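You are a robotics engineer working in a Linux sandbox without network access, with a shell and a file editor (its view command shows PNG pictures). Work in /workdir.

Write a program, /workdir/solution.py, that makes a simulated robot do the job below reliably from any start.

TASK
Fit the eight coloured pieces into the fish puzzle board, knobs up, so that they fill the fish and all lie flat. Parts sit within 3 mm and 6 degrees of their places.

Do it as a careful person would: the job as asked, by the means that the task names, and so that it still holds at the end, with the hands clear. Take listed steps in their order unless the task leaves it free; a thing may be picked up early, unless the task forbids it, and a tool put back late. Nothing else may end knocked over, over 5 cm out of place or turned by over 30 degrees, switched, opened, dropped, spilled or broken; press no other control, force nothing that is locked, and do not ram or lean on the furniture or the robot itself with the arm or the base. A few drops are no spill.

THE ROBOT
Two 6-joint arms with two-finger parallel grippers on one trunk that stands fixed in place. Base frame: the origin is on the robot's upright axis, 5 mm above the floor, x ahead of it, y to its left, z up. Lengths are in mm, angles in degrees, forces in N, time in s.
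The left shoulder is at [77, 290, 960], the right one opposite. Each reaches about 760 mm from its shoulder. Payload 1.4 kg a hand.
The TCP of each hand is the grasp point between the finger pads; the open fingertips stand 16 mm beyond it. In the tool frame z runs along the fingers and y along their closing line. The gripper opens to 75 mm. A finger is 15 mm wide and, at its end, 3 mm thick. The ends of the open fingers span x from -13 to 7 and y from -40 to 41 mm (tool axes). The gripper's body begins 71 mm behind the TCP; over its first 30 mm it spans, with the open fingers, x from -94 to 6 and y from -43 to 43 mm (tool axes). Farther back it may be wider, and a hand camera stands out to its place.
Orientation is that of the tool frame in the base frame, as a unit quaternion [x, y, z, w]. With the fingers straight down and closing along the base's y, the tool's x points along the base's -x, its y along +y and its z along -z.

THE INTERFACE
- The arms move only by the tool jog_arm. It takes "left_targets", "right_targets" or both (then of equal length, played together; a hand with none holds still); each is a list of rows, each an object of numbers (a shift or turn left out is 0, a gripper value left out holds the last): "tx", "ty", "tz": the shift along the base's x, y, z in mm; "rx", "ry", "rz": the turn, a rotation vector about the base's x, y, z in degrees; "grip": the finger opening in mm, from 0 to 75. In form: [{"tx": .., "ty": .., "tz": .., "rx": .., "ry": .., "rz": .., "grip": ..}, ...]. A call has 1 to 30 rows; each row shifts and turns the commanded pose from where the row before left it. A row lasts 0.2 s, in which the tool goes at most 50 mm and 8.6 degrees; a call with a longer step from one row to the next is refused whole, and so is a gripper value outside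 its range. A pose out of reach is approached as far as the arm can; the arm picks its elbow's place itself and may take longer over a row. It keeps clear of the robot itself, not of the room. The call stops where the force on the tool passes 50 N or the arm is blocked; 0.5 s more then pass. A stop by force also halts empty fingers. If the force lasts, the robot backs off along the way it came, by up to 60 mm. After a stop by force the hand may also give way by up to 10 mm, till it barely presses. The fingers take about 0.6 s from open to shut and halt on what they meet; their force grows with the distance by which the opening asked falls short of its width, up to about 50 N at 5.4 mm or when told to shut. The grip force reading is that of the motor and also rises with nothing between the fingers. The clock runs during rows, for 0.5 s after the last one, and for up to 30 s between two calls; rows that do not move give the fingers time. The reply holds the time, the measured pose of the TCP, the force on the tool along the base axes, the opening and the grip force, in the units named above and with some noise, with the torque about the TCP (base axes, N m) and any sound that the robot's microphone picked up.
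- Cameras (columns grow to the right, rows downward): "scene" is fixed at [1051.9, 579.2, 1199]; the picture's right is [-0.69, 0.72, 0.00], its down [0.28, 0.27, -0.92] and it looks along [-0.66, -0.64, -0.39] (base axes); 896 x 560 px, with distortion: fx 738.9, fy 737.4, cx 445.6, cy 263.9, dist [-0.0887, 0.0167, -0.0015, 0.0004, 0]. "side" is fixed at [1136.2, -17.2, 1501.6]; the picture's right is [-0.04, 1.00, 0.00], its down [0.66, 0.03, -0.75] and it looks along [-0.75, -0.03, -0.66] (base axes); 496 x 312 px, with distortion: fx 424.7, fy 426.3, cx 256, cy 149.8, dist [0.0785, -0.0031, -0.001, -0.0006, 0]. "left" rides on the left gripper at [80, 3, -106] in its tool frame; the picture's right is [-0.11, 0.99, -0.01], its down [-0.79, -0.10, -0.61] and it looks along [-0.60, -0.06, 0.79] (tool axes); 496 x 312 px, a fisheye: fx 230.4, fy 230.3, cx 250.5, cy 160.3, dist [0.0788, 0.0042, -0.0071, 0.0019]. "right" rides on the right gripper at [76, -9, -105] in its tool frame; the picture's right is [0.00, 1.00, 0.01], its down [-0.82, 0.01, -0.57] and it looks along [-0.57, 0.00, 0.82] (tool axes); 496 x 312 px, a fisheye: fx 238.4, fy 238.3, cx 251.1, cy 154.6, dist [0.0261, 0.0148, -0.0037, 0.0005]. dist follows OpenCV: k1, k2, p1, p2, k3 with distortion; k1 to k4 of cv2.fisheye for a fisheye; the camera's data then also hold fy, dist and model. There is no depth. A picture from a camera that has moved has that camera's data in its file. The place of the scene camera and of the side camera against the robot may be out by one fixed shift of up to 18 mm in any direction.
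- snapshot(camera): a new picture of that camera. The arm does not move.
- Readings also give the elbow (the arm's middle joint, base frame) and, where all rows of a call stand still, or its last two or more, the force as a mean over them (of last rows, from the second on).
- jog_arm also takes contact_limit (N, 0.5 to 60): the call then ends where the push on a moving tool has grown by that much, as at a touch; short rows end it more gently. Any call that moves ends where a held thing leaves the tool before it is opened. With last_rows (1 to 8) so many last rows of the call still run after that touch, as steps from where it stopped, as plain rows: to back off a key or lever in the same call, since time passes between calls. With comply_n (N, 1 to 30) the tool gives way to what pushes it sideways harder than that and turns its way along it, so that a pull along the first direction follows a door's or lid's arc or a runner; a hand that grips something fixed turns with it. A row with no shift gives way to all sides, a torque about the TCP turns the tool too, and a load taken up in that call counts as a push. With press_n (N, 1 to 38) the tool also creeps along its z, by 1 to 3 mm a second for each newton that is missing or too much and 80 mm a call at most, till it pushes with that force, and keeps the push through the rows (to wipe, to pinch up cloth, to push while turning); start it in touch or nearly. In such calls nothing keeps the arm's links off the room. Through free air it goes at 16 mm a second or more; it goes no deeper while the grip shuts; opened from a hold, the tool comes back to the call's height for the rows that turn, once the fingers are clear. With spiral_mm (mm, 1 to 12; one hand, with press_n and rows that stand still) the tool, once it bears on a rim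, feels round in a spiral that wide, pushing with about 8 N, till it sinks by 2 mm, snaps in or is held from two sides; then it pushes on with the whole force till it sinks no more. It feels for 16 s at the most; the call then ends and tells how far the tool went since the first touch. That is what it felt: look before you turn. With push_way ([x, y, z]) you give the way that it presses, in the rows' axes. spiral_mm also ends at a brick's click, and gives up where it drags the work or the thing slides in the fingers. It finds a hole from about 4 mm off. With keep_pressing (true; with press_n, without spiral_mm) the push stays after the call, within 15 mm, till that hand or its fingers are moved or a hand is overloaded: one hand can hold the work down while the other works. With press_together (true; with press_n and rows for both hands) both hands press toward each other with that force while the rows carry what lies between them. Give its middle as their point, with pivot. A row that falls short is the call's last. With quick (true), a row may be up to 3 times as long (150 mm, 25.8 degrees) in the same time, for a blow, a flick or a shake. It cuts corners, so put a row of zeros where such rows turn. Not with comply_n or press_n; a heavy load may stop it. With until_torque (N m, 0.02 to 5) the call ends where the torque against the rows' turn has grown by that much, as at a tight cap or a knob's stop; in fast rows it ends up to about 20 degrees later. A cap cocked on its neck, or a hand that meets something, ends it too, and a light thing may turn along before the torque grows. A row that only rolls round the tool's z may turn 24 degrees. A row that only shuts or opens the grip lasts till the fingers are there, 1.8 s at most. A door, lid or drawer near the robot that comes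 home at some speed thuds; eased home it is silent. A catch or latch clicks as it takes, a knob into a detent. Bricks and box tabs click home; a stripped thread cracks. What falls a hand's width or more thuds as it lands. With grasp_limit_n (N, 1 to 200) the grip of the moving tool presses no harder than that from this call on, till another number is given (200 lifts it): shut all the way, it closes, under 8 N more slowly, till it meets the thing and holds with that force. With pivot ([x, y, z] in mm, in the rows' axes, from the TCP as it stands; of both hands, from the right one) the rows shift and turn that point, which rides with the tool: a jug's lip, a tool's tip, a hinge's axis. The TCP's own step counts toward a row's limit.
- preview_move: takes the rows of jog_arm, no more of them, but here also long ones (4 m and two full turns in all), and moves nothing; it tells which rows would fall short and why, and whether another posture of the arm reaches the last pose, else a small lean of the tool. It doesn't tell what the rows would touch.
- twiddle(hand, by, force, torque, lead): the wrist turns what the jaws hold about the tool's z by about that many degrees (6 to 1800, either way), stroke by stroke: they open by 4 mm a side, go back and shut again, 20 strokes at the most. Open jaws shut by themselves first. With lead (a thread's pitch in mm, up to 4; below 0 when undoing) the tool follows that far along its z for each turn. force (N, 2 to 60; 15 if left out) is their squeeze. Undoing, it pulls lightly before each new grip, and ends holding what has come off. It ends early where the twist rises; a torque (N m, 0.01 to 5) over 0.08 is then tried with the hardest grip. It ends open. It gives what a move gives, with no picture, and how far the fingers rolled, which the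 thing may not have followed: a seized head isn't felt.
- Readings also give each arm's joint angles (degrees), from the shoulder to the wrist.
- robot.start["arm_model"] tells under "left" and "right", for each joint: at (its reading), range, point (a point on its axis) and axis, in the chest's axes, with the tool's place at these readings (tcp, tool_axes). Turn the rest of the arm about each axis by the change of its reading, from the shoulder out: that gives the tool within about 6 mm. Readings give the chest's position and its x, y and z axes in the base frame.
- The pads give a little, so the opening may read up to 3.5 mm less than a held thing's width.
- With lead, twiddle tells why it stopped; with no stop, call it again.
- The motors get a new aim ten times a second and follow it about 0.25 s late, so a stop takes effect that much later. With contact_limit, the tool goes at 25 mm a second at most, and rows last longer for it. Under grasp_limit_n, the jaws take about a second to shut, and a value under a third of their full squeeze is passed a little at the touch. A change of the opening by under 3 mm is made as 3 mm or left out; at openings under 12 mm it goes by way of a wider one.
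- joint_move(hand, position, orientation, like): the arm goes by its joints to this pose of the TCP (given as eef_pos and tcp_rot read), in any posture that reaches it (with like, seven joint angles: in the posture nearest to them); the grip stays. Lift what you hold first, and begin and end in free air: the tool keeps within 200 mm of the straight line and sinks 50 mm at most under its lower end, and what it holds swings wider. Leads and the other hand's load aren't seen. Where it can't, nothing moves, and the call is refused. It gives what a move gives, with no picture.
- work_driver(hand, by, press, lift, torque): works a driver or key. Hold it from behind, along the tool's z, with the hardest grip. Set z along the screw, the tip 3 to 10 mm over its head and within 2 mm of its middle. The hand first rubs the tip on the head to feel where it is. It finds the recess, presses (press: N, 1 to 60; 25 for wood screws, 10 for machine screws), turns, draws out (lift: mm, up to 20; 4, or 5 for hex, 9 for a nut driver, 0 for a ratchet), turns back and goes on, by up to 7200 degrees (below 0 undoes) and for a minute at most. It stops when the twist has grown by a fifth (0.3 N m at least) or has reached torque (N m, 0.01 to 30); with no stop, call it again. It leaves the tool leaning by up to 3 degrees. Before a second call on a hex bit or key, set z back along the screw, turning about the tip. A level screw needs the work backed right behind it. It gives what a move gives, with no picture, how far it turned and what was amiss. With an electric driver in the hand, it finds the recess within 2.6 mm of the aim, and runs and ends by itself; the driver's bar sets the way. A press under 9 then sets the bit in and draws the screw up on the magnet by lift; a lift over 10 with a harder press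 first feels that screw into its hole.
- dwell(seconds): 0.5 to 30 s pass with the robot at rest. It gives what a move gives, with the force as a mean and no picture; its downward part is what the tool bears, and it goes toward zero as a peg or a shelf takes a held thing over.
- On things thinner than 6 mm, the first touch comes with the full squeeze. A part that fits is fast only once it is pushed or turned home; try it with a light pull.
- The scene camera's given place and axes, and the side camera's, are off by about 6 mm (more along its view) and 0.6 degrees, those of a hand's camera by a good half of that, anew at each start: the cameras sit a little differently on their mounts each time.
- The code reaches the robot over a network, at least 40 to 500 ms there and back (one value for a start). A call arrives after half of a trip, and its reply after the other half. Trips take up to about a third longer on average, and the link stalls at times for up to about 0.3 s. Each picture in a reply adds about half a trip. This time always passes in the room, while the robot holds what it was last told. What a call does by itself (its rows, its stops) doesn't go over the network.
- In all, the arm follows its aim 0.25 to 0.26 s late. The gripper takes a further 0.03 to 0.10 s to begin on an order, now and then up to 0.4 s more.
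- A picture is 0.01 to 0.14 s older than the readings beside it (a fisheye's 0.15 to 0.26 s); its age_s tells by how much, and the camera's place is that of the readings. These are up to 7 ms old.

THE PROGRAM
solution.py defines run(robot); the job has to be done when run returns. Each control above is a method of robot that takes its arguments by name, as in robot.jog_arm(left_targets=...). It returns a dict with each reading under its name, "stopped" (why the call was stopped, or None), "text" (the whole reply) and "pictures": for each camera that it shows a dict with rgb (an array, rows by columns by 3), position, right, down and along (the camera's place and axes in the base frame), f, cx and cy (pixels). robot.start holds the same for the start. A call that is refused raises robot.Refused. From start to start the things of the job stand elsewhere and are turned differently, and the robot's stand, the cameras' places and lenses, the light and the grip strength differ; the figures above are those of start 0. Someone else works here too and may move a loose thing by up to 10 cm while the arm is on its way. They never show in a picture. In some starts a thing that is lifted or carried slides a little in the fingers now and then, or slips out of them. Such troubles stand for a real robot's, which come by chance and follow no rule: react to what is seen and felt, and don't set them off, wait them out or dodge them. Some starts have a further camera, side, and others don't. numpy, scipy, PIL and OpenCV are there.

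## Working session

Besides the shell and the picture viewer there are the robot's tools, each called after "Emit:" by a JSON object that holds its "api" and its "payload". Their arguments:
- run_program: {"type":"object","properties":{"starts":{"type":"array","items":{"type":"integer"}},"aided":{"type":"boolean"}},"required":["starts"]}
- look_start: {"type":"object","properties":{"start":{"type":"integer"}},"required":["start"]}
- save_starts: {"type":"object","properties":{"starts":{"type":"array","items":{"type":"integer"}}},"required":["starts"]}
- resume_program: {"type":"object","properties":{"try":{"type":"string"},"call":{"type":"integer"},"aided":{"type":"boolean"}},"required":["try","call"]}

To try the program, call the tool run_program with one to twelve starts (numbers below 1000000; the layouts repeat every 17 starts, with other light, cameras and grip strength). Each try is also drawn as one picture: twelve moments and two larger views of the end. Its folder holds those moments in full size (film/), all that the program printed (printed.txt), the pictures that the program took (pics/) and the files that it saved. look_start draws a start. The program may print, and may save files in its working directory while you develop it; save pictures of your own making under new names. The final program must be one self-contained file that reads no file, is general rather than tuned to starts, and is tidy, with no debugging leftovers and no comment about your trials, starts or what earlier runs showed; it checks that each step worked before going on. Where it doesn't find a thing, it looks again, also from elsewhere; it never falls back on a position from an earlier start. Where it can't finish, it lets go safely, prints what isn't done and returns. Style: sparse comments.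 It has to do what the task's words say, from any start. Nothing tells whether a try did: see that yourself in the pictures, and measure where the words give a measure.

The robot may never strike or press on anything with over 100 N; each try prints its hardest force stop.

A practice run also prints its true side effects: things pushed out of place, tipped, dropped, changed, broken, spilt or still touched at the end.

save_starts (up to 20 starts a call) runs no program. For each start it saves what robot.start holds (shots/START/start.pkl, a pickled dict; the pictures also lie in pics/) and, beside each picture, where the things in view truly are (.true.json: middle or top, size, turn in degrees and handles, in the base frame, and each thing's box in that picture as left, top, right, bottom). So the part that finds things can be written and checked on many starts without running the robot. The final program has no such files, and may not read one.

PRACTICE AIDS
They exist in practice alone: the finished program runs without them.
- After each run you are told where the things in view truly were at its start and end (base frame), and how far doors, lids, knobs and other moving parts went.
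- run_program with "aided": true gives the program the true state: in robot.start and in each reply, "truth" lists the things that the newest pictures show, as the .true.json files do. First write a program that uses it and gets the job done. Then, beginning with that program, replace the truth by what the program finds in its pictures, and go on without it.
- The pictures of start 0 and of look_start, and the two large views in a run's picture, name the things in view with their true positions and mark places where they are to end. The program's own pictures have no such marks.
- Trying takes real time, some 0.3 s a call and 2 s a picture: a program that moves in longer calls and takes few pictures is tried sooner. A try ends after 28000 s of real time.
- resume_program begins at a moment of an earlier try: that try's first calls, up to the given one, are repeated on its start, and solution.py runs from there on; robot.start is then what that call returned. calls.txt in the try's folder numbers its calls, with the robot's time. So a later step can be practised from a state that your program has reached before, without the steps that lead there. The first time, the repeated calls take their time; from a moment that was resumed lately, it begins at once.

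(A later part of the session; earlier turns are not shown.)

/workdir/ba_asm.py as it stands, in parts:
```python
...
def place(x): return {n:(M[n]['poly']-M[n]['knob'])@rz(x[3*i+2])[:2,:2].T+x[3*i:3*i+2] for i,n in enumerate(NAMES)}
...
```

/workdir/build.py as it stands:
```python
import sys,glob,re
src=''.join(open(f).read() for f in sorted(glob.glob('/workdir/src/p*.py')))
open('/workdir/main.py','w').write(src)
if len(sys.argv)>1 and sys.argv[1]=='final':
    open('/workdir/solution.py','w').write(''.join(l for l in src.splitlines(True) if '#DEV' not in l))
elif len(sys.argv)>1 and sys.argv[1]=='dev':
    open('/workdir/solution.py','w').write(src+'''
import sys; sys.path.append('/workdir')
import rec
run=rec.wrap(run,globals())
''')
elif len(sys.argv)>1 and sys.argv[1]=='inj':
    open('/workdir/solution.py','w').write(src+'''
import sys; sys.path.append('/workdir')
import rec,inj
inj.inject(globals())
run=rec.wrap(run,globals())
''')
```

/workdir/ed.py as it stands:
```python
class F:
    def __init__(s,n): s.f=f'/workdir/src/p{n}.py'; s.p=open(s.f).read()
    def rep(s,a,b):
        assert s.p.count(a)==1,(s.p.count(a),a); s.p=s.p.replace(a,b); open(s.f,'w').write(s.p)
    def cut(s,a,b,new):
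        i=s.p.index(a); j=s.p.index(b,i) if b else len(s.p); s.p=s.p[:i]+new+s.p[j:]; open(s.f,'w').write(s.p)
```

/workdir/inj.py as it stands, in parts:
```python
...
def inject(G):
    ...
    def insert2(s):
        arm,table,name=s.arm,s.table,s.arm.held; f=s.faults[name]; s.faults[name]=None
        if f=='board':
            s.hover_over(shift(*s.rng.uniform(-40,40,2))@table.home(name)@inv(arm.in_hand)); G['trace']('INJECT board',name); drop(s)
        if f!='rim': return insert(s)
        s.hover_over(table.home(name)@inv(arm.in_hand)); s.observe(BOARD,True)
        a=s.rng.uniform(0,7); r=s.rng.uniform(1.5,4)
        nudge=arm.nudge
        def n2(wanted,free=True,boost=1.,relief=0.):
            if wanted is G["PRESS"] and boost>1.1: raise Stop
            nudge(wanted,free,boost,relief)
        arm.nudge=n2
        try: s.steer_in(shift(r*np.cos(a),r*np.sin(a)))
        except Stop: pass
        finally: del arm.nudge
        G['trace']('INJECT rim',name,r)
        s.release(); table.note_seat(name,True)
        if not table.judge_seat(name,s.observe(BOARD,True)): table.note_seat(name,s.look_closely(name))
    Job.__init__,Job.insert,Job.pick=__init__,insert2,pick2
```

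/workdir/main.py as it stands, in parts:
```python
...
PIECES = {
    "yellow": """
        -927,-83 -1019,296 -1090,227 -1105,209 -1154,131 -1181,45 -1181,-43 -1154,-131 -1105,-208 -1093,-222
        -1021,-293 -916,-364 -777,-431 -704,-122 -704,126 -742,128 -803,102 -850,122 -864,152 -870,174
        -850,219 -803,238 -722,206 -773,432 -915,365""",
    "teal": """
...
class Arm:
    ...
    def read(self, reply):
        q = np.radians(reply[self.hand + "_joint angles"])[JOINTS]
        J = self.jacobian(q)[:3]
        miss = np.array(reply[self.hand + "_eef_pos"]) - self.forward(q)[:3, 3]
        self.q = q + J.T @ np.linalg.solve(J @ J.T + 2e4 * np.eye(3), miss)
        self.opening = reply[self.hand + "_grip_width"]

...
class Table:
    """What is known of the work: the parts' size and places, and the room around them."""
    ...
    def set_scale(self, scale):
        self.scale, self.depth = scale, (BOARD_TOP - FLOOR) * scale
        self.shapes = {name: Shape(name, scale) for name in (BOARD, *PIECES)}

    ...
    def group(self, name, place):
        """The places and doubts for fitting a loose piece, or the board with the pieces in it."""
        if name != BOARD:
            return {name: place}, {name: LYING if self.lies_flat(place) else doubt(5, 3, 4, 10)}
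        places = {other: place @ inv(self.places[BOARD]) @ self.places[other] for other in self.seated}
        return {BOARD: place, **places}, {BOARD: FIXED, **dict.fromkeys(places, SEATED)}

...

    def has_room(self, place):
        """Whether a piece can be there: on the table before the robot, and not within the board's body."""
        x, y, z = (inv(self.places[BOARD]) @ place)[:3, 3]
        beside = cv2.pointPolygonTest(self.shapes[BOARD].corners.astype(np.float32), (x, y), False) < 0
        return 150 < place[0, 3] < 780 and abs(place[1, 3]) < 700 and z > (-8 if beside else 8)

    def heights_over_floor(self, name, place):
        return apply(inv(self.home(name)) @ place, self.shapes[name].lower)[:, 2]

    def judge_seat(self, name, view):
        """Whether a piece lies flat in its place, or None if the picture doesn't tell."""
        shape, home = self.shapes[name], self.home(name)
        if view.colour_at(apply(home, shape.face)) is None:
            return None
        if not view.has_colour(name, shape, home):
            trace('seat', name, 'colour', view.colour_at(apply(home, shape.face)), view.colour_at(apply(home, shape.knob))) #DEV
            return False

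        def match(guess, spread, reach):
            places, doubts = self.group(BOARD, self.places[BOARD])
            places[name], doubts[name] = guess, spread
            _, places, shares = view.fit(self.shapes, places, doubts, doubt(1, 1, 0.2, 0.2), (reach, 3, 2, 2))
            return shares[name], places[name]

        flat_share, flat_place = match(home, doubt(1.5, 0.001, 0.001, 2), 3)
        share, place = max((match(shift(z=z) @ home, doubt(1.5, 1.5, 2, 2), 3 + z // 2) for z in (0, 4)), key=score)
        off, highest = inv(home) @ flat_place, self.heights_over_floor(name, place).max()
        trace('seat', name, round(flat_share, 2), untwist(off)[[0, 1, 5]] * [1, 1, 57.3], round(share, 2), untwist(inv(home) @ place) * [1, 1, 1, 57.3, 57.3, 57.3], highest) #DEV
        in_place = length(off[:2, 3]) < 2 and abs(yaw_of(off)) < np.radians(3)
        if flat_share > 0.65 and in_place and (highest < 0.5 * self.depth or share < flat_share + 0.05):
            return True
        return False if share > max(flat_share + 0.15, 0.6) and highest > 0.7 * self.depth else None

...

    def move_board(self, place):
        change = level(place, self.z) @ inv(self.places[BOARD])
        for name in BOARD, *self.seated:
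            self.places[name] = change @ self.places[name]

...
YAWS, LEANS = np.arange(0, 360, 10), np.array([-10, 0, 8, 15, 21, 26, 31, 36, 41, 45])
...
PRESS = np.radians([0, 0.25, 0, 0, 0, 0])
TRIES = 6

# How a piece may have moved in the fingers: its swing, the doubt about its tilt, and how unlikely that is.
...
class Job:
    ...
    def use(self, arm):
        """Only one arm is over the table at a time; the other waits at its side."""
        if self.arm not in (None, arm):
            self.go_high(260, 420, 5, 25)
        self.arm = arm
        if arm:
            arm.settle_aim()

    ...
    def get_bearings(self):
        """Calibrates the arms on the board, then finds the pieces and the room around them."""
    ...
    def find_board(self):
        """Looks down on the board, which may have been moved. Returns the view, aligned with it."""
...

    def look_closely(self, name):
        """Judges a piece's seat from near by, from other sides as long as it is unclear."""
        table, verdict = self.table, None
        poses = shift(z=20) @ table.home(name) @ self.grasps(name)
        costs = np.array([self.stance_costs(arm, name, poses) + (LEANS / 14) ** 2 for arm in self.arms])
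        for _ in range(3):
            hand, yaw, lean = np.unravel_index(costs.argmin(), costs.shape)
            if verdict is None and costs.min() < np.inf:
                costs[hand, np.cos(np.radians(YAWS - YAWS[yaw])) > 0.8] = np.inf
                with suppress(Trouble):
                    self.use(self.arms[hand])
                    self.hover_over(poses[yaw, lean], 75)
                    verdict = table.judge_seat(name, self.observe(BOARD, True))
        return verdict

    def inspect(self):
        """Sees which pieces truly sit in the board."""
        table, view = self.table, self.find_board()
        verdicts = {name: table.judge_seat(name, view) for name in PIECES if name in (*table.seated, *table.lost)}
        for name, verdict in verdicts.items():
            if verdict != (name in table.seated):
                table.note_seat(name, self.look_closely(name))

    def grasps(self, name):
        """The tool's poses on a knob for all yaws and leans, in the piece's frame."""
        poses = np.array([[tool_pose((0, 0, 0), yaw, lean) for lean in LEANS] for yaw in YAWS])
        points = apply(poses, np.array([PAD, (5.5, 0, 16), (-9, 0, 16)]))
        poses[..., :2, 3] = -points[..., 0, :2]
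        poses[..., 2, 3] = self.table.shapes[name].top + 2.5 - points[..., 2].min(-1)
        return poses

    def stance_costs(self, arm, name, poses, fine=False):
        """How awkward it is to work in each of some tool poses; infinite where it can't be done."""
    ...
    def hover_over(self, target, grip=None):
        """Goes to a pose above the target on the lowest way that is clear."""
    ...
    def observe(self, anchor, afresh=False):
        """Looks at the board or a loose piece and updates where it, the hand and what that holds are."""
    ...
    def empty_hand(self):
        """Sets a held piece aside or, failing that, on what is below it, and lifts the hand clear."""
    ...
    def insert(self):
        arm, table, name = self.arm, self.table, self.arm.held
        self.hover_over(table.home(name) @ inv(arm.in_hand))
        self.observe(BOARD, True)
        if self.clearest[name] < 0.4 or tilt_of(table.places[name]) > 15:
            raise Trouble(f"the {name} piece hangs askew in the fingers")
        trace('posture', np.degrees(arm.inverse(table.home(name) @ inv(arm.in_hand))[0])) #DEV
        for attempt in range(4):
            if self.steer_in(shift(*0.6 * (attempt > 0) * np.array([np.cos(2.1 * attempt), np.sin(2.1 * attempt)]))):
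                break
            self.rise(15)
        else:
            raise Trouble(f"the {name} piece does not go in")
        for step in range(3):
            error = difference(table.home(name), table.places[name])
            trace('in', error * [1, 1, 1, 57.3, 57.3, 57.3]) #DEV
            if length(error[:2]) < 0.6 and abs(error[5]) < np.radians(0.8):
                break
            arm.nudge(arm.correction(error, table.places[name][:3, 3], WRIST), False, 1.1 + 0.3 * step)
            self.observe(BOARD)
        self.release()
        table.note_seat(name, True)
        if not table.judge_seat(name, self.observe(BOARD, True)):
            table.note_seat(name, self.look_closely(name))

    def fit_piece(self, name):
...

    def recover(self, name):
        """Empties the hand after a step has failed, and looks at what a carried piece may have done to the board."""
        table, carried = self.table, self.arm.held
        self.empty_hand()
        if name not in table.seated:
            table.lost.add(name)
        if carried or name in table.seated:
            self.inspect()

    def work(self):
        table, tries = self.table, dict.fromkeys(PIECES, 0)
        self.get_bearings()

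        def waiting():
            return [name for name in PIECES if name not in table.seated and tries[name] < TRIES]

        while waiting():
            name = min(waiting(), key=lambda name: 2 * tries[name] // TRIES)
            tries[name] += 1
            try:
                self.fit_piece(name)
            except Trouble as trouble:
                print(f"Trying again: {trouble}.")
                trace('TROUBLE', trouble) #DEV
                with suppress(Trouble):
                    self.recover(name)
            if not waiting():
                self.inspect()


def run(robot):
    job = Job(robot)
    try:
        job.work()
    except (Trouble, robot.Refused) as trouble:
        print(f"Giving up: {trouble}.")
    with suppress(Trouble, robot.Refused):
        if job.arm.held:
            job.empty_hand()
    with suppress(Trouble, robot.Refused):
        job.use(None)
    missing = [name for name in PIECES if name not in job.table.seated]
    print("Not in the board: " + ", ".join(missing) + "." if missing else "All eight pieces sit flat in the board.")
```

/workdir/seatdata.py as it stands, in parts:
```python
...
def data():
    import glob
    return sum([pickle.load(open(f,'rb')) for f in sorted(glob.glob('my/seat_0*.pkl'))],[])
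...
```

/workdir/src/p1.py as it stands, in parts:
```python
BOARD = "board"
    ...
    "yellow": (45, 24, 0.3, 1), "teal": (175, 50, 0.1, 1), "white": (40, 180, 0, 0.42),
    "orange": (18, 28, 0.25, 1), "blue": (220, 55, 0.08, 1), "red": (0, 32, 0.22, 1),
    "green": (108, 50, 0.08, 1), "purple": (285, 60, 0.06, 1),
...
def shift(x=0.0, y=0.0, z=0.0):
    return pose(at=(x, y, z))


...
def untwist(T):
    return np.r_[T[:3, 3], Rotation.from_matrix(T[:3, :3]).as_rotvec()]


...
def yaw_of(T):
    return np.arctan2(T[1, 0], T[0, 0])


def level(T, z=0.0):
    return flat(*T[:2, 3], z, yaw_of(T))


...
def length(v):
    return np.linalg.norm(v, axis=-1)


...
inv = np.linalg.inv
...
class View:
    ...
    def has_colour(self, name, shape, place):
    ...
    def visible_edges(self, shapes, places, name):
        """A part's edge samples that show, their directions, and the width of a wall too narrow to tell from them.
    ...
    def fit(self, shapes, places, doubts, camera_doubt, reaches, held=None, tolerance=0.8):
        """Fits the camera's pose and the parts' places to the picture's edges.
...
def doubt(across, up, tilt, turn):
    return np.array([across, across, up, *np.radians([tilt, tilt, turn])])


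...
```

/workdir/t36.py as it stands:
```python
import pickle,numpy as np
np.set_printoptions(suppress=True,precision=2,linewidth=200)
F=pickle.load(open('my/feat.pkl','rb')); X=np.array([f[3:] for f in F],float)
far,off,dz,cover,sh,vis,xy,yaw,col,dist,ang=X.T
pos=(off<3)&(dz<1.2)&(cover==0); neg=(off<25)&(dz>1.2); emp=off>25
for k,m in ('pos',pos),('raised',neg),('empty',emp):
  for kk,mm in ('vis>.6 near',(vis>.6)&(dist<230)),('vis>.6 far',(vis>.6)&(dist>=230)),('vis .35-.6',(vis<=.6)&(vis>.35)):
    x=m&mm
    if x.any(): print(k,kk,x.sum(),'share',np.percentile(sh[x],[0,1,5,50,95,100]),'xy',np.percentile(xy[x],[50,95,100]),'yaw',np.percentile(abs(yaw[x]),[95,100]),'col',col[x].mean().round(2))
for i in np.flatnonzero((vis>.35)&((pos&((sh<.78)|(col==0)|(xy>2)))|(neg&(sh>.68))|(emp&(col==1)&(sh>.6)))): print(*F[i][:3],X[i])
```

View /workdir/my/c.png

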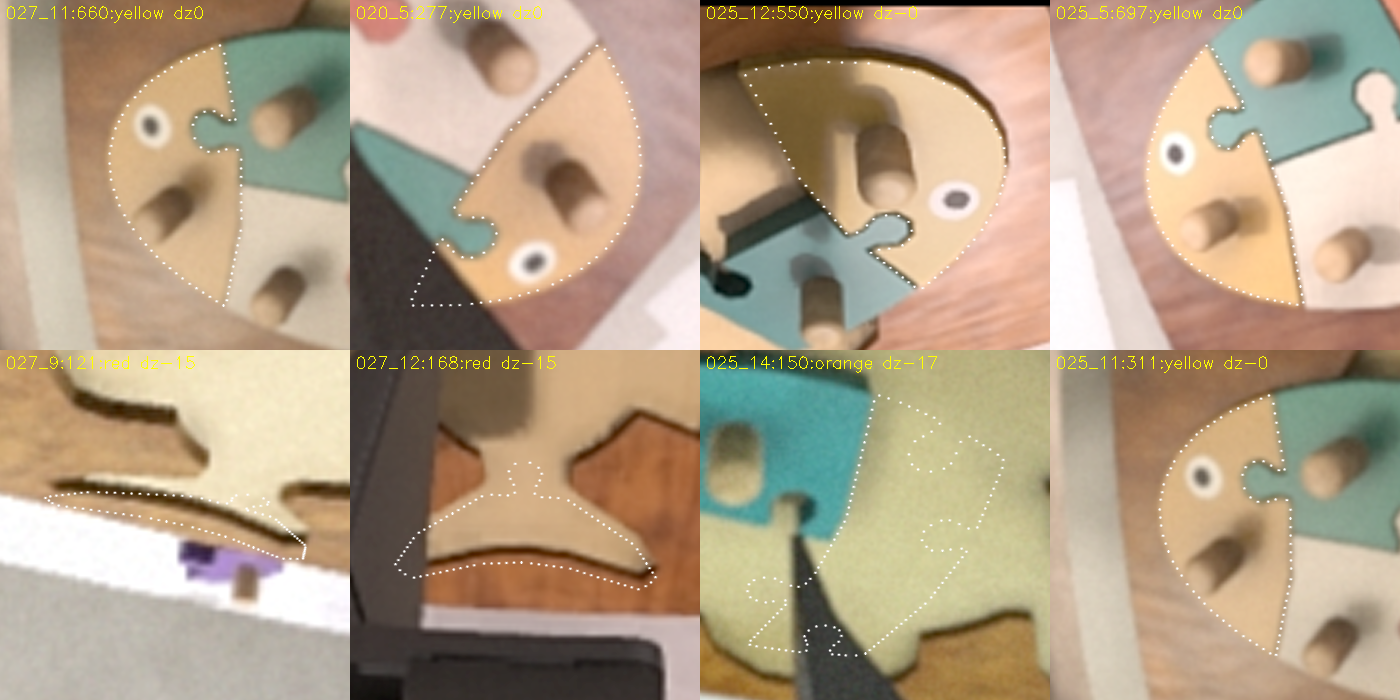

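```bash
cd /workdir && python t36.py | cut -c1-220 | head -70
```

```text
pos vis>.6 near 825 share [0.55 0.78 0.87 0.96 0.99 1.  ] xy [0.65 1.38 2.31] yaw [1.54 4.87] col 1.0
pos vis>.6 far 370 share [0.57 0.74 0.85 0.95 0.99 1.  ] xy [0.67 1.28 1.86] yaw [1.36 1.91] col 1.0
pos vis .35-.6 203 share [0.72 0.77 0.86 0.95 1.   1.  ] xy [0.64 1.53 2.37] yaw [1.46 2.11] col 0.94
raised vis>.6 near 39 share [0.29 0.29 0.33 0.47 0.61 0.7 ] xy [2.1  3.49 3.91] yaw [2.15 3.38] col 1.0
raised vis>.6 far 12 share [0.38 0.38 0.4  0.45 0.63 0.64] xy [2.06 4.72 5.15] yaw [3.73 3.73] col 1.0
raised vis .35-.6 7 share [0.28 0.28 0.31 0.48 0.5  0.51] xy [1.33 1.86 2.  ] yaw [1.29 1.38] col 1.0
empty vis>.6 near 342 share [0.05 0.12 0.19 0.58 0.9  0.97] xy [1.61 4.26 6.27] yaw [3.01 5.73] col 0.14
empty vis>.6 far 214 share [0.07 0.09 0.17 0.59 0.86 0.94] xy [2.48 5.83 7.63] yaw [3.05 4.02] col 0.17
empty vis .35-.6 140 share [0.02 0.06 0.15 0.58 0.91 0.97] xy [2.13 5.33 7.65] yaw [2.58 5.4 ] col 0.14
020_10 719 green [  0.     0.36  -0.49   0.     0.72   0.53   0.52   0.85   1.   267.58  58.95]
020_5 167 red [  0.   209.57 -15.89   0.     0.78   0.91   5.21   0.67   1.   202.22  49.23]
020_5 277 teal [  0.     1.38   0.11   0.     0.94   0.47   1.74  -0.21   0.   219.67  33.7 ]
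020_5 277 red [  0.   209.57 -15.89   0.     0.86   1.     2.26   0.22   1.   202.91  25.66]
020_5 310 red [  1.   209.57 -15.89   0.     0.75   1.     1.86   0.87   1.   225.89  24.73]
020_6 264 red [  1.   149.86 -16.83   0.     0.83   0.93   2.22   1.41   1.   250.36  16.  ]
020_6 312 red [  1.   149.86 -16.83   0.     0.85   0.91   2.61   1.76   1.   252.82  16.5 ]
020_6 321 red [  0.   149.86 -16.83   0.     0.64   0.67   4.47  -0.01   1.   268.49  40.89]
020_6 397 red [  0.   149.86 -16.83   0.     0.84   1.     1.39   0.77   1.   176.6   16.93]
020_6 732 yellow [  1.     1.19   0.17   0.     0.93   0.5    1.36   0.54   0.   265.48  27.73]
020_7 625 yellow [  0.     0.65  -0.48   0.     0.98   0.44   0.54   0.6    0.   183.42  23.38]
020_8 182 red [  0.   257.57 -17.43   0.     0.74   0.74   4.03  -0.23   1.   220.58  35.47]
020_8 235 red [  0.   257.57 -17.43   0.     0.82   0.45   4.83   0.21   1.   246.26  42.71]
020_8 287 teal [  0.     0.8   -0.43   0.     0.91   0.69   2.11  -0.29   1.   171.67  15.87]
020_8 287 red [  0.   257.57 -17.43   0.     0.76   0.76   5.    -0.93   1.   219.27  41.13]
020_8 437 green [  0.     1.1   -0.43   0.     0.95   0.89   2.31   1.46   1.   194.32  26.5 ]
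020_9 117 red [  0.   158.64 -15.31   0.     0.68   0.91   3.76   1.46   1.   302.72  73.44]
020_9 532 teal [  1.     1.11  -0.31   0.     0.73   0.63   0.58  -0.33   1.   535.84  60.68]
025_11 311 teal [  0.     1.53  -0.02   0.     0.69   1.     1.06   0.12   1.   209.04  27.55]
025_11 314 teal [  0.     1.53  -0.02   0.     0.9    0.4    1.4   -0.12   0.   183.99  13.96]
025_11 449 teal [  0.     0.56  -0.02   0.     0.92   0.79   2.01  -0.26   1.   204.43  35.13]
025_11 542 white [  0.     0.97  -0.02   0.     0.78   0.9    0.92   0.08   1.   217.08  29.62]
025_11 1020 teal [  0.     0.58  -0.02   0.     0.77   1.     1.21  -1.33   1.   206.68  22.88]
025_12 518 red [  1.   336.1  -15.25   0.     0.82   0.97   0.5   -0.33   1.   252.13  14.21]
025_12 550 red [  0.   336.1  -15.25   0.     0.64   0.9    7.5   -1.07   1.   256.64  60.37]
025_12 656 red [  0.   336.1  -15.25   0.     0.69   0.7    2.02  -2.57   1.   197.85   8.75]
025_12 686 red [  0.   336.1  -15.25   0.     0.75   1.     1.56   1.58   1.   185.19  17.62]
025_13 206 orange [  0.   252.37 -16.82   0.     0.64   0.35   1.3    0.14   1.   225.4   39.93]
025_13 244 red [  0.   540.29 -16.82   0.     0.72   0.95   4.15   0.15   1.   220.01  37.12]
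025_13 290 white [  0.     0.98   0.18   0.     0.98   0.39   0.72  -0.08   0.   181.35  12.08]
025_13 290 red [  0.   540.29 -16.82   0.     0.79   0.81   3.54  -0.16   1.   214.47  34.22]
025_13 471 red [  0.     1.42   0.18   0.     0.86   0.42   0.22  -0.3    0.   251.58  45.92]
025_14 150 white [  0.   142.02 -16.51   0.     0.64   0.6    0.18  -0.28   1.   221.12  46.47]
025_3 430 red [  0.   152.81 -16.19   0.     0.7    0.47   3.4   -0.82   1.   222.56  35.6 ]
025_5 260 orange [  0.   268.16 -15.92   0.     0.63   0.69   0.98  -0.11   1.   137.32  30.4 ]
025_5 356 red [  0.   209.62 -15.92   0.     0.9    1.     0.91  -1.26   1.   184.36  20.21]
025_5 697 teal [  0.     1.35   0.08   0.     0.93   1.     2.25   0.23   1.   215.27  23.89]
025_5 704 green [  0.     0.56   0.08   0.     0.93   0.57   2.37   0.59   1.   168.8   13.62]
027_11 88 yellow [  0.     2.49   0.07   0.     0.93   0.82   2.15  -4.69   1.   193.35  23.41]
027_11 91 yellow [  0.     2.49   0.07   0.     0.91   1.     2.18  -4.82   1.   207.11  22.55]
027_11 94 yellow [  0.     2.49   0.07   0.     0.93   1.     2.1   -4.7    1.   207.89  22.22]
027_11 453 teal [  1.     1.08   0.07   0.     0.57   1.     0.44   0.21   1.   236.49  32.59]
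027_11 660 blue [  0.     3.44   6.07   0.     0.7    1.     1.95   3.38   1.   203.31  23.88]
027_11 712 teal [  0.     1.68   0.07   0.     0.72   0.98   0.78  -1.22   1.   203.92  28.08]
027_11 875 teal [  0.     1.68   0.07   0.     0.95   0.41   0.87  -0.18   0.   187.64  14.13]
027_11 884 white [  0.     1.09   0.07   0.     0.99   0.38   0.44   0.35   0.   189.97  32.58]
027_11 975 yellow [  0.     1.83   0.07   0.     0.73   0.51   0.18   0.73   1.   215.63  41.97]
027_11 975 white [  0.     1.09   0.07   0.     0.96   0.37   0.15   0.59   0.   190.17  32.57]
027_11 1047 yellow [  0.     1.44   0.07   0.     0.77   0.51   0.4    0.37   1.   214.16  41.4 ]
027_11 1047 white [  0.     1.09   0.07   0.     0.96   0.37   0.34   0.25   0.   189.06  31.86]
027_11 1092 teal [  0.     1.88   0.07   0.     0.66   0.88   1.36  -0.94   1.   195.36  20.61]
027_11 1095 teal [  0.     1.88   0.07   0.     0.75   1.     1.14  -1.17   1.   203.8   21.94]
027_11 1150 teal [  0.     0.91   0.07   0.     0.78   0.76   0.7    0.11   1.   193.06  26.03]
027_11 1174 white [  0.     1.17   0.07   0.     0.96   0.37   0.62  -0.31   0.   190.23  32.33]
027_11 1177 yellow [  0.     1.2    0.07   0.     0.77   0.38   0.76   1.16   0.   262.04  43.87]
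027_11 1177 green [  0.     1.03   0.07   0.     0.75   0.75   0.7   -0.37   1.   272.94  46.21]
027_12 164 red [  0.   336.42 -15.29   0.     0.7    0.8    2.87   0.38   1.   223.55  32.03]
027_12 273 red [  1.   336.42 -15.29   0.     0.8    0.96   0.41  -0.31   1.   252.18  14.2 ]
027_12 276 red [  0.   336.42 -15.29   0.     0.7    0.71   1.97  -2.53   1.   206.26   7.8 ]
027_12 280 red [  0.   336.42 -15.29   0.     0.69   0.92   3.98  -0.37   1.   262.78  41.35]
027_12 283 teal [  0.     1.07  -0.29   0.     0.98   0.95   1.11   0.41   0.   217.83  31.91]
```

```bash
cd /workdir && cp -r src src_v4 && cat > e6.py <<'E'
from ed import F
f=F(0); f.rep('"red": (0, 32, 0.22, 1)','"red": (358, 23, 0.2, 1)')
f=F(3)
f.cut('    def judge_seat(self','    def move_board','''    def rate_seat(self, name, view):
        """The share of a piece's outline that a picture shows lying flat in its place."""
        shape, home = self.shapes[name], self.home(name)
        places, doubts = self.group(BOARD, self.places[BOARD])
        places[name], doubts[name] = home, doubt(1, 0.001, 0.001, 1.5)
        camera, places, shares = view.fit(self.shapes, places, doubts, doubt(1, 1, 0.2, 0.2), (4, 3, 3, 3), None, 1.7)
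        edges = view.visible_edges(self.shapes, {part: inv(camera) @ place for part, place in places.items()}, name)[0]
        shows = np.sum(edges[:, 2] > 1) > 0.6 * len(shape.upper) and view.has_colour(name, shape, home)
        off = inv(home) @ places[name]
        trace('seat', name, round(shares[name], 2), shows, untwist(off)[[0, 1, 5]] * [1, 1, 57.3]) #DEV
        return shares[name] if shows and length(off[:2, 3]) < 2.5 and abs(yaw_of(off)) < np.radians(3.5) else 0.0

    def note_seat(self, name, sits):
        if sits and name not in self.seated:
            off = np.eye(4) if name in self.lost else inv(self.home(name)) @ self.places[name]
            self.places[name] = self.home(name) @ level(off)
            self.seated.append(name)
            self.lost.discard(name)
        elif not sits and name in self.seated:
            self.seated.remove(name)
            self.lost.add(name)

''')
f.cut('    def has_room(self','    def heights_over_floor','''    def over_board(self, place):
        x, y = (inv(self.places[BOARD]) @ place)[:2, 3]
        return cv2.pointPolygonTest(self.shapes[BOARD].corners.astype(np.float32), (x, y), False) >= 0

    def has_room(self, place):
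        """Whether a piece can be there: on the table before the robot, and not within the board's body."""
        x, y, z = place[:3, 3]
        return 150 < x < 780 and abs(y) < 700 and z > self.z + (8 if self.over_board(place) else -8)

''')
f=F(4)
f.rep('TRIES = 6\n','TRIES, SITS = 6, 0.77\n')
f.cut('    def look_closely(self','    def grasps(self','''    def look_closely(self, name):
        """Rates a piece's seat from near by, and from other sides as long as it doesn't seem to sit."""
        table, rating = self.table, 0.0
        poses = shift(z=20) @ table.home(name) @ self.grasps(name)
        costs = np.array([self.stance_costs(arm, name, poses) + (LEANS / 14) ** 2 for arm in self.arms])
        for _ in range(4):
            hand, yaw, lean = np.unravel_index(costs.argmin(), costs.shape)
            if rating < SITS and costs.min() < np.inf:
                costs[hand, np.cos(np.radians(YAWS - YAWS[yaw])) > 0.8] = np.inf
                with suppress(Trouble):
                    self.use(self.arms[hand])
                    self.hover_over(poses[yaw, lean], 75)
                    rating = max(rating, table.rate_seat(name, self.observe(BOARD, True)))
        return rating

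    def inspect(self):
        """Sees whether all pieces in the board still sit. Only the worst is redone, as it may hide the others."""
        table, view = self.table, self.find_board()
        doubtful = [name for name in table.seated if table.rate_seat(name, view) < SITS]
        if doubtful:
            rating, name = min((self.look_closely(name), name) for name in doubtful)
            table.note_seat(name, rating >= SITS)

''')
f.rep('''        if not table.judge_seat(name, self.observe(BOARD, True)):
            table.note_seat(name, self.look_closely(name))
''','''        if table.rate_seat(name, self.observe(BOARD, True)) < SITS:
            table.note_seat(name, self.look_closely(name) >= SITS)
''')
f.cut('    def recover(self','def run(robot)','''    def recover(self, name):
        """Empties the hand after a step has failed, and looks at what a carried piece may have done to the board."""
        table, carried = self.table, self.arm.held
        self.empty_hand()
        if name not in table.seated:
            table.lost.add(name)
        if carried and table.over_board(table.places[name]):
            self.find_board()
            table.note_seat(name, self.look_closely(name) >= SITS)
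        elif carried or name in table.seated:
            self.inspect()

    def work(self):
        table, tries = self.table, dict.fromkeys(PIECES, 0)
        self.get_bearings()

        def waiting():
            return [name for name in PIECES if name not in table.seated and tries[name] < TRIES]

        def turn_of(name):
            in_the_way = name in table.places and table.over_board(table.places[name])
            return not in_the_way, tries[name] >= TRIES / 2

        while waiting():
            name = min(waiting(), key=turn_of)
            tries[name] += 1
            try:
                self.fit_piece(name)
            except Trouble as trouble:
                print(f"Trying again: {trouble}.")
                trace('TROUBLE', trouble) #DEV
                with suppress(Trouble):
                    self.recover(name)
            if not waiting():
                self.inspect()


''')
s=open('inj.py').read().replace("if not table.judge_seat(name,s.observe(BOARD,True)): table.note_seat(name,s.look_closely(name))","if table.rate_seat(name,s.observe(BOARD,True))<G['SITS']: table.note_seat(name,s.look_closely(name)>=G['SITS'])")
open('inj.py','w').write(s)
E
python e6.py && python build.py && grep -n judge_seat *.py | grep -v '^e6' | cut -c1-120; cat smoke.py; cat sum.py; cat tr.sh; python sum.py 027
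```

```text
# replays a run, then goes on with a dummy robot to shake out exceptions
import sys,rec,main,random,time
from main import *
class R(rec.Replay):
    live=True
    def __getattr__(s,name):
        def call(**kw):
            s.n+=1
            if s.live and s.n<len(s.C) and s.C[s.n][0]==name and list(kw)==list(s.C[s.n][1]): return s.C[s.n][2]
            if s.live: s.live=False; s.end=min(s.n,len(s.C)); print('dummy from',s.n)
            if s.n>s.end+int(sys.argv[2]): raise s.Refused('end')
            c=[c for c in s.C[1:s.end] if (c[0]=='snapshot')==(name=='snapshot') and (name!='snapshot' or c[1]==kw)]
            return c[-1][2]
        return call
r=R(sys.argv[1]); main.trace=lambda *a: (not r.live or len(sys.argv)>3) and a[0] not in('sight','seat','ins','pick','held') and print(r.n,*a); main.keep=lambda **k:None
main.run(r)
import sys,re,glob
for run in sys.argv[1:]:
  for d in sorted(glob.glob(f'runs/{run}*'),key=lambda s:int(s.split('start')[1])):
    print('==',d[5:]); out=''; cnt={}
    def flush():
        global out,cnt
        out+=''.join(f' {k}{v}' for k,v in cnt.items()); cnt={}
    seats=0
    for l in open(d+'/trace.txt'):
        w=re.sub(r'\[ +','[',l).split()
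        if len(w)<2 or l[0]!='[': continue
        k=w[1]
        if k in('pick','ins','in','seat'): cnt[k]=cnt.get(k,0)+1; continue
        if k=='PLAN':
            flush(); 
            if not out.split()[1:2]==[w[2]]: print(out); out=f'{w[0]} {w[2]}'
            out+=f' |{w[4][0]}{float(w[6]):.0f}'+('' if w[7]=='None' else 'S')
        elif k=='posture': flush(); out+=f' q3={float(w[4]):.0f}'
        elif k=='TROUBLE': flush(); out+=f' !!{w[0]}'+' '.join(w[2:])+'!!'
        elif k=='found' and (float(w[3])<.8 or 'pick' in out): flush(); out+=f' F:{w[2]}{float(w[3]):.2f}'
        elif k=='held' and float(w[3])<.7: cnt['lowheld']=cnt.get('lowheld',0)+1
        elif k=='Traceback': out+=' CRASH'
    flush(); print(out)
#!/bin/bash
# tr.sh run from to
grep -v sight runs/$1/trace.txt | awk -v a=${2:-0} -v b=${3:-99999} '{n=substr($1,2)+0} n>=a&&n<=b' | sed -E 's/([0-9]\.[0-9]{2})[0-9]+/\1/g; s/ +/ /g; s/\[ /[/g; s/np.float64//g; s/([^0-9])0\./\1./g' | cut -c1-170
== 027_start9

[57] yellow |l8S pick2 |r45 pick5 ins10 seat1
[121] teal |r26 pick2 !![136]the teal piece has slipped out!! seat2 F:teal0.97 |r26 pick2 q3=66 ins9 in3 seat1
[187] white |r15 pick4 !![206]the white piece has slipped out!! seat3 F:white0.90 |r0 pick3 q3=64 ins12 in1 seat1
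[260] orange |l31S pick3 |r-10 !![285]lost sight of the orange piece!! F:orange0.94 |l21S pick5 |r0 pick2 ins7 seat1
[346] blue |r21 pick2 q3=73 ins16 in1 seat1
[397] red |r15 pick2 q3=64 ins27 lowheld1 in2 seat1
[471] green |l8S pick2 |r26 pick2 ins12 seat4
[541] purple |r31S pick3 |r0 pick3 q3=75 ins36 in3 seat16
== 027_start11

[59] yellow |r0 pick2 ins6 seat4
[97] teal |r31S pick4 |r0 pick2 q3=89 ins64 !![265]the teal piece does not go in!! seat5 F:teal0.86 |r0 pick2 q3=81 ins56 in3 lowheld3 seat1
[432] white |r0 pick2 !![447]the white piece has slipped out!! seat5 F:white0.89 |r0 pick3 q3=83 ins36 in2 seat1
[560] orange |r8 pick2 q3=69 ins13 in2 seat2
[609] blue |r15 pick3 ins13 seat3 F:blue0.71 |r-10 pick6 q3=70 ins8 in2 seat4
[723] red |r26 pick1 ins9 seat4
[765] green |l36S pick2 |r0 pick2 q3=65 ins15 in3 seat2
[841] purple |l8S pick3 !![858]the purple piece has slipped out!! seat14 F:purple0.68 F:purple0.88 |l8S pick2 |r0 pick4 q3=76 ins9 in1 seat14 F:teal0.85
[978] teal |r0 pick6 lowheld1 q3=88 ins12 in2 seat13 F:teal0.87 |r0 pick3 lowheld1 q3=77 ins8 lowheld2 in3 seat2 F:teal0.81 |r0 !![1109]lost sight of the teal piece!! F:teal0.81 |r0 pick2 lowheld1 q3=80 ins8 lowheld2 in2 seat17
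== 027_start12

[58] yellow |l8S pick2 |r21 pick3 q3=71 ins8 in3 seat1
[117] teal |r-10 pick2 ins14 seat2
[168] white |l8S pick2 |r31S pick7 |r0 pick2 ins10 seat1
[252] orange |r0 pick2 !![266]the orange piece has slipped out!! seat7 F:orange0.68 F:orange0.85 |r15 pick2 q3=73 ins8 in2 seat1
[332] blue |r0 pick2 q3=61 ins16 in1 seat2
[386] red |l8S pick2 |r0 pick2 ins10 seat1
[445] green |r26 pick2 !![460]the green piece has slipped out!! seat15 F:teal0.68 F:teal0.68 !![529]the teal piece is not to be seen!! F:teal0.68 F:teal0.68 !![565]the teal piece is not to be seen!! F:green0.83 |r26 pick3 q3=59 ins26 lowheld3 in1 seat1
[641] purple |r0 pick2 q3=78 ins9 in1 seat1 F:teal0.68 F:teal0.68 !![712]the teal piece is not to be seen!! F:teal0.68 F:teal0.68 !![748]the teal piece is not to be seen!! F:teal0.68 F:teal0.68 !![784]the teal piece is not to be seen!! seat9
== 027_start14
 F:teal0.77 F:white0.78
[60] yellow |l15 pick2 q3=62 ins12 in1 seat1
[102] teal |l15 !![106]lost sight of the teal piece!! F:teal0.78 |l0S pick2 |r0 pick2 q3=124 ins5 in2 seat1
[165] white |r0 pick2 ins9 seat3 |r0 pick1 q3=126 ins9 in2 seat1
[246] orange |r0 pick1 ins10 seat1
[281] blue |r0 pick2 ins6 seat1
[311] red |r0 pick1 !![324]the red piece has slipped out!! seat9 F:blue0.68 F:blue0.68 !![376]the blue piece is not to be seen!! F:blue0.68 F:blue0.68 !![411]the blue piece is not to be seen!! F:red0.85 |r0 pick2 q3=78 ins12 in1 seat1
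[458] green |l0 pick2 q3=70 ins22 lowheld2 in1 seat1
[521] purple |l8S pick2 !![538]the purple piece has slipped out!! seat10 F:purple0.93 |l8S pick2 |r0 pick2 q3=105 ins14 in2 seat11Traceback (most recent call last):
  File "/workdir/e6.py", line 2, in <module>
    f=F(0); f.rep('"red": (0, 32, 0.22, 1)','"red": (358, 23, 0.2, 1)')
            ~~~~~^^^^^^^^^^^^^^^^^^^^^^^^^^^^^^^^^^^^^^^^^^^^^^^^^^^^^^
  File "/workdir/ed.py", line 4, in rep
    assert s.p.count(a)==1,(s.p.count(a),a); s.p=s.p.replace(a,b); open(s.f,'w').write(s.p)
           ^^^^^^^^^^^^^^^
AssertionError: (0, '"red": (0, 32, 0.22, 1)')
```

```bash
cd /workdir && sed -i "s/^f=F(0); f.rep/f=F(1); f.rep/" e6.py && python e6.py && python build.py && grep -n judge_seat *.py src/*.py | grep -v '^e6' | cut -c1-120; cat > t39.py <<'E'
from seatdata import *
def feats(r):
    global T
    if 'T' not in globals() or T.scale!=r[6]: T=Table(); T.set_scale(r[6])
    t=T; v=view(r); out=[]
    for name,(off,dz,ti) in r[5].items():
        t.places=dict(r[4]['places']); t.seated=[k for k in t.places if k!=BOARD]
        cover=any(x[1]>3 for k,x in r[5].items() if k!=name)
        out.append((r[0],r[1],name,r[2],off,dz,cover,t.rate_seat(name,v)))
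    return out
if __name__=='__main__':
    with Pool(2) as p: F=sum(p.map(feats,data(),20),[])
    X=np.array([f[3:] for f in F],float); far,off,dz,cover,ra=X.T
    pos=(off<3)&(dz<1.2)
    print('neg top',[(F[i][:3],X[i].round(2)) for i in np.argsort(-ra*~pos)[:6]])
    print('far pos pass',np.mean(ra[pos&(far>0)&(cover==0)]>=.77))
E
python t39.py; ./tr.sh 027_start11 85 135; ./tr.sh 027_start11 300 432
```

```text
solution.py:769:    def judge_seat(self, name, view):
solution.py:1036:                    verdict = table.judge_seat(name, self.observe(BOARD, True))
solution.py:1042:        verdicts = {name: table.judge_seat(name, view) for name in PIECES if name in (*table.seated, *t
solution.py:1303:        if not table.judge_seat(name, self.observe(BOARD, True)):
neg top [(('025_start11', 855, 'yellow'), array([ 0.  ,  4.44, -0.02,  0.  ,  0.79])), (('025_start11', 852, 'yellow'), array([ 1.  ,  4.44, -0.02,  0.  ,  0.73])), (('027_start11', 660, 'blue'), array([0.  , 3.44, 6.07, 0.  , 0.7 ])), (('025_start14', 150, 'white'), array([  0.  , 142.02, -16.51,   0.  ,   0.64])), (('025_start5', 260, 'orange'), array([  0.  , 268.16, -15.92,   0.  ,   0.63])), (('027_start9', 535, 'green'), array([0.  , 4.5 , 8.77, 0.  , 0.62]))]
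far pos pass 0.9222222222222223
[88] seat yellow .94 [1.77 1.33 -4.7 ] .94 [1.53 1.12 .73 -.45 -.16 -4.96] 1.02
[91] seat yellow .9 [1.79 1.21 -4.87] .9 [1.73 1.18 .14 .53 .12 -4.6 ] .54
[94] seat yellow .93 [1.94 .88 -4.72] .94 [1.53 .54 1.29 -.8 -.08 -5.04] 1.77
[97] seat yellow .95 [1.63 1.11 -4.88] .94 [1.62 .39 .97 .23 -1.21 -4.98] 1.50
[97] PLAN teal 3.58 right lean 31.00 [528. -376.]
[102] pick [-1.36 .96 -4.99 -.06 .49 .23] .81 -2.10
[104] pick [-.93 -1.38 -4.24 -.68 .52 .09] .78 -2.63
[106] pick [-.01 -.01 -1.86 -.3 .31 -.09] .83 -2.37
[108] pick [-.02 .1 -.7 -.28 .47 .15] .76 -2.16
[110] held teal .77 0 [-.42 .2 .13 -.22 .06 .43] 10.8
[114] held teal .83 0 [-.15 -.06 .13 -.01 .17 -.24] 10.8
[119] PLAN teal .06 right lean 7.01e-15 None
[125] pick [-.93 -.15 -4.39 -. .35 .12] .86 2.25
[127] pick [-1.38 .67 -1.23 -.06 .42 .27] .87 1.92
[129] held teal .86 0 [-.41 -.16 .15 .03 .03 .41] 10.8
[133] held teal .92 0 [.36 -.12 .19 .11 .22 -.12] 10.8
[133] posture [36.88 41.73 88.94 51.06 91.48 -88.12]
[135] held teal .92 0 [-. -.06 .3 .11 -.04 .13] 10.8
[135] ins [2.35 -.96 -16.41 -.3 .24 -1.55] gap -3.14 clear 6.2 sh 1.00 .92 0 0
[300] pick [.15 .06 -1.07 -.18 .05 .08] .91 1.47
[302] held teal .91 0 [-.03 .03 .09 .02 -.03 -.12] 10.6
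[306] held teal .84 0 [. -.14 .02 .24 -.13 .22] 10.8
[306] posture [25.15 45.87 81.26 54.7 91.34 59.89]
[308] held teal .86 0 [-.03 .1 .03 .11 -.06 -.05] 10.8
[308] ins [1.49 .92 -17.18 -.37 .55 -.63] gap -3.27 clear 6.8 sh .88 .87 0 0
[310] ins [1.14 -.15 -11.66 -.24 .4 -.27] gap -2.30 clear 1.4 sh .88 .89 0 0
[312] ins [-.43 .3 -11.38 -.13 .71 .27] gap -1.17 clear .9 sh .88 .90 0 0
[314] ins [.21 .14 -11.45 -.24 .62 -.17] gap -1.50 clear 1.0 sh .87 .92 0 0
[316] ins [.03 .38 -10.05 -.17 .51 .38] gap -1.54 clear -.3 sh .88 .88 0 0
[318] ins [.41 .3 -10.25 -.28 .45 -.14] gap -2.01 clear -.1 sh .85 .90 0 1
[320] ins [.01 -. -10.22 -.34 .51 -.06] gap -1.54 clear -.2 sh .86 .90 0 0
[322] ins [-.05 .05 -10.14 -.3 .53 -.03] gap -1.49 clear -.3 sh .85 .90 1 0
[324] ins [-.01 .06 -10.06 -.3 .55 .02] gap -1.50 clear -.3 sh .87 .88 2 0
[326] ins [1.51 .01 -9.86 -.34 .05 -.23] gap -2.32 clear -.3 sh .84 .90 3 0
[328] ins [1.91 -.16 -9.86 -.33 .07 .12] gap -2.09 clear -.3 sh .85 .88 3 1
[330] ins [1.89 -.11 -9.81 -.31 .13 .09] gap -2.09 clear -.4 sh .87 .90 3 2
[332] ins [-.2 -.11 -10.11 -.31 .58 .02] gap -.35 clear -.3 sh .85 .90 3 0
[334] ins [.7 -.5 -9.93 -.45 .23 -.03] gap -.68 clear -.4 sh .86 .90 4 0
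[337] held teal .9 0 [. .02 .03 .08 .01 -.07] 10.8
[337] ins [2. 1.08 -15.5 -.35 -.08 -.33] gap -2.14 clear 5.3 sh .90 .90 0 0
[339] ins [-1.85 -.69 -14.48 -.75 .66 -.27] gap -.87 clear 3.9 sh .87 .87 0 0
[341] ins [1.13 .73 -10.8 -.29 -.14 -.15] gap -1.47 clear .6 sh .85 .92 0 0
[343] ins [.84 .37 -10.83 -.27 -.14 -.22] gap -1.25 clear .6 sh .87 .91 0 0
[345] ins [.8 .39 -10.88 -.26 -.12 .35] gap -.91 clear .7 sh .87 .91 0 1
[347] ins [.89 .35 -10.82 -.28 -.05 -.08] gap -.87 clear .6 sh .86 .93 0 2
[349] ins [.6 .55 -10.77 -.27 -.07 -.09] gap -.86 clear .6 sh .84 .92 0 3
[351] ins [-.87 -.77 -11.06 -.63 .23 -.12] gap -.61 clear .7 sh .87 .85 0 0
[353] ins [-1.21 .58 -10.88 -.23 .34 -.1 ] gap .13 clear .6 sh .85 .88 0 1
[355] ins [-.53 .27 -11.04 -.35 .19 -.24] gap .04 clear .8 sh .84 .90 0 0
[357] ins [.09 .21 -11.02 -.33 .14 .16] gap -.13 clear .8 sh .85 .89 0 0
[359] ins [.14 .51 -9.85 -.29 -.06 .01] gap -.37 clear -.3 sh .85 .92 0 0
[361] ins [.4 .46 -9.81 -.27 -.04 .14] gap -.36 clear -.3 sh .87 .94 1 0
[363] ins [.27 .05 -9.95 -.37 -.17 -.45] gap -.50 clear -.3 sh .86 .93 1 0
[365] ins [.28 -.02 -9.89 -.36 -.2 -.51] gap -.50 clear -.4 sh .86 .89 2 0
[367] ins [1.82 .31 -9.7 -.25 -.65 -.05] gap -1.44 clear -.8 sh .84 .90 3 0
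[369] ins [1.72 .34 -9.68 -.26 -.63 .08] gap -1.30 clear -.8 sh .85 .90 3 1
[371] ins [1.42 .63 -9.67 -.31 -.65 -.04] gap -1.29 clear -.9 sh .87 .92 3 2
[373] ins [1.68 .35 -9.66 -.29 -.68 .04] gap -1.27 clear -.9 sh .85 .90 3 3
[375] ins [1.36 .2 -9.74 -.36 -.63 .03] gap -.96 clear -.8 sh .83 .90 3 4
[377] ins [-1.11 1.1 -10.64 -.09 .03 -.16] gap -.67 clear .6 sh .90 .90 3 5
[380] held teal .89 0 [-.03 -.02 .04 .06 -.03 -.04] 10.8
[380] ins [-.54 -.14 -16.83 -.36 .13 -.03] gap -.06 clear 6.6 sh .87 .88 0 0
[382] ins [.5 .77 -11.74 -.04 -.31 -.24] gap -.59 clear 1.5 sh .87 .88 0 0
[384] ins [.25 .53 -11.79 -.07 -.32 .07] gap -.19 clear 1.5 sh .85 .90 0 0
[386] ins [-.16 .3 -11.76 -.09 -.22 .08] gap .05 clear 1.6 sh .85 .88 0 0
[388] ins [.43 -.26 -9.75 -.15 -.48 .27] gap -.09 clear -.6 sh .88 .90 0 0
[390] ins [.34 -.23 -9.73 -.11 -.45 .16] gap -.06 clear -.6 sh .88 .88 0 0
[392] ins [.39 -.23 -9.78 -.2 -.5 .17] gap -.07 clear -.6 sh .87 .89 0 1
[394] ins [.4 -.19 -9.75 -.21 -.48 -. ] gap -.08 clear -.7 sh .86 .90 0 2
[396] ins [.44 -.2 -9.75 -.18 -.49 .02] gap -.09 clear -.7 sh .88 .88 1 0
[398] ins [.39 -.2 -9.62 -.16 -.49 .02] gap -.07 clear -.8 sh .89 .92 2 0
[400] ins [1.01 -.41 -9.68 -.37 -.96 -.24] gap -.33 clear -1.1 sh .84 .91 3 0
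[402] ins [.84 -.48 -9.67 -.31 -.95 -.03] gap -.22 clear -1.1 sh .87 .92 3 1
[404] ins [.85 -.37 -9.64 -.28 -.92 -.05] gap -.14 clear -1.1 sh .85 .93 3 2
[406] ins [.86 -.37 -9.68 -.33 -.97 -. ] gap -.15 clear -1.1 sh .87 .92 3 3
[408] ins [-.77 .18 -9.56 -.14 -.59 -.16] gap -.10 clear -.9 sh .89 .86 3 4
[410] ins [1.5 -.44 -9.99 -.32 -1.13 .15] gap -.57 clear -.9 sh .86 .90 3 0
[412] ins [-1.01 -.19 -9.61 -.25 -.61 -. ] gap -.02 clear -.9 sh .87 .88 3 0
[414] ins [-.73 -.06 -9.61 -.19 -.66 .01] gap .08 clear -.9 sh .88 .86 3 0
[416] ins [.21 .33 -9.68 -.13 -.84 .08] gap .21 clear -.9 sh .89 .83 3 0
[418] ins [-.94 -.39 -5.22 .02 -.95 .51] gap .56 clear -.6 sh .88 .94 0 0
[420] ins [-.03 .16 -3.16 .09 -1.37 .46] gap .76 clear -2.9 sh .88 .88 0 0
[422] held teal .71 0 [-.45 -.08 -.06 .03 -.28 .17] 10.8
[422] in [1.64 1.24 -.87 .12 -1.23 .32]
[424] held teal .65 3 [1.1 -.15 -.42 -.19 .06 .26] 10.8
[424] in [-.7 .22 -.3 .08 -.95 -.35]
[426] held teal .62 0 [.02 -.05 -.01 -.08 .04 -.03] 10.8
[426] in [.72 .3 -.56 .11 -1.14 .04]
[428] held teal .67 0 [.33 .01 .11 -.07 .11 .04] 10.8
[432] seat teal .79 [-.39 .19 -.65] .91 [.08 -.09 -.86 .2 -.59 -.7 ] -.52
[432] PLAN white .05 right lean 7.01e-15 None
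```

```bash
cd /workdir && python smoke.py 025_start13 150 2>&1 | tail -20; python build.py inj
```

```text
Trying again: lost sight of the white piece.
dummy from 169
181 found white 0.5 None
216 found white 0.5 None
Trying again: the white piece is not to be seen.
216 TROUBLE the white piece is not to be seen
229 found white 0.5 None
264 found white 0.5 None
Trying again: the white piece is not to be seen.
264 TROUBLE the white piece is not to be seen
265 PLAN orange 0.38864330317860857 right lean 7.016709298534876e-15 None
Trying again: could not bring the fingers to the orange knob.
294 TROUBLE could not bring the fingers to the orange knob
306 found orange 0.68 None
Giving up: end.
Not in the board: white, orange, blue, red, green, purple.
```

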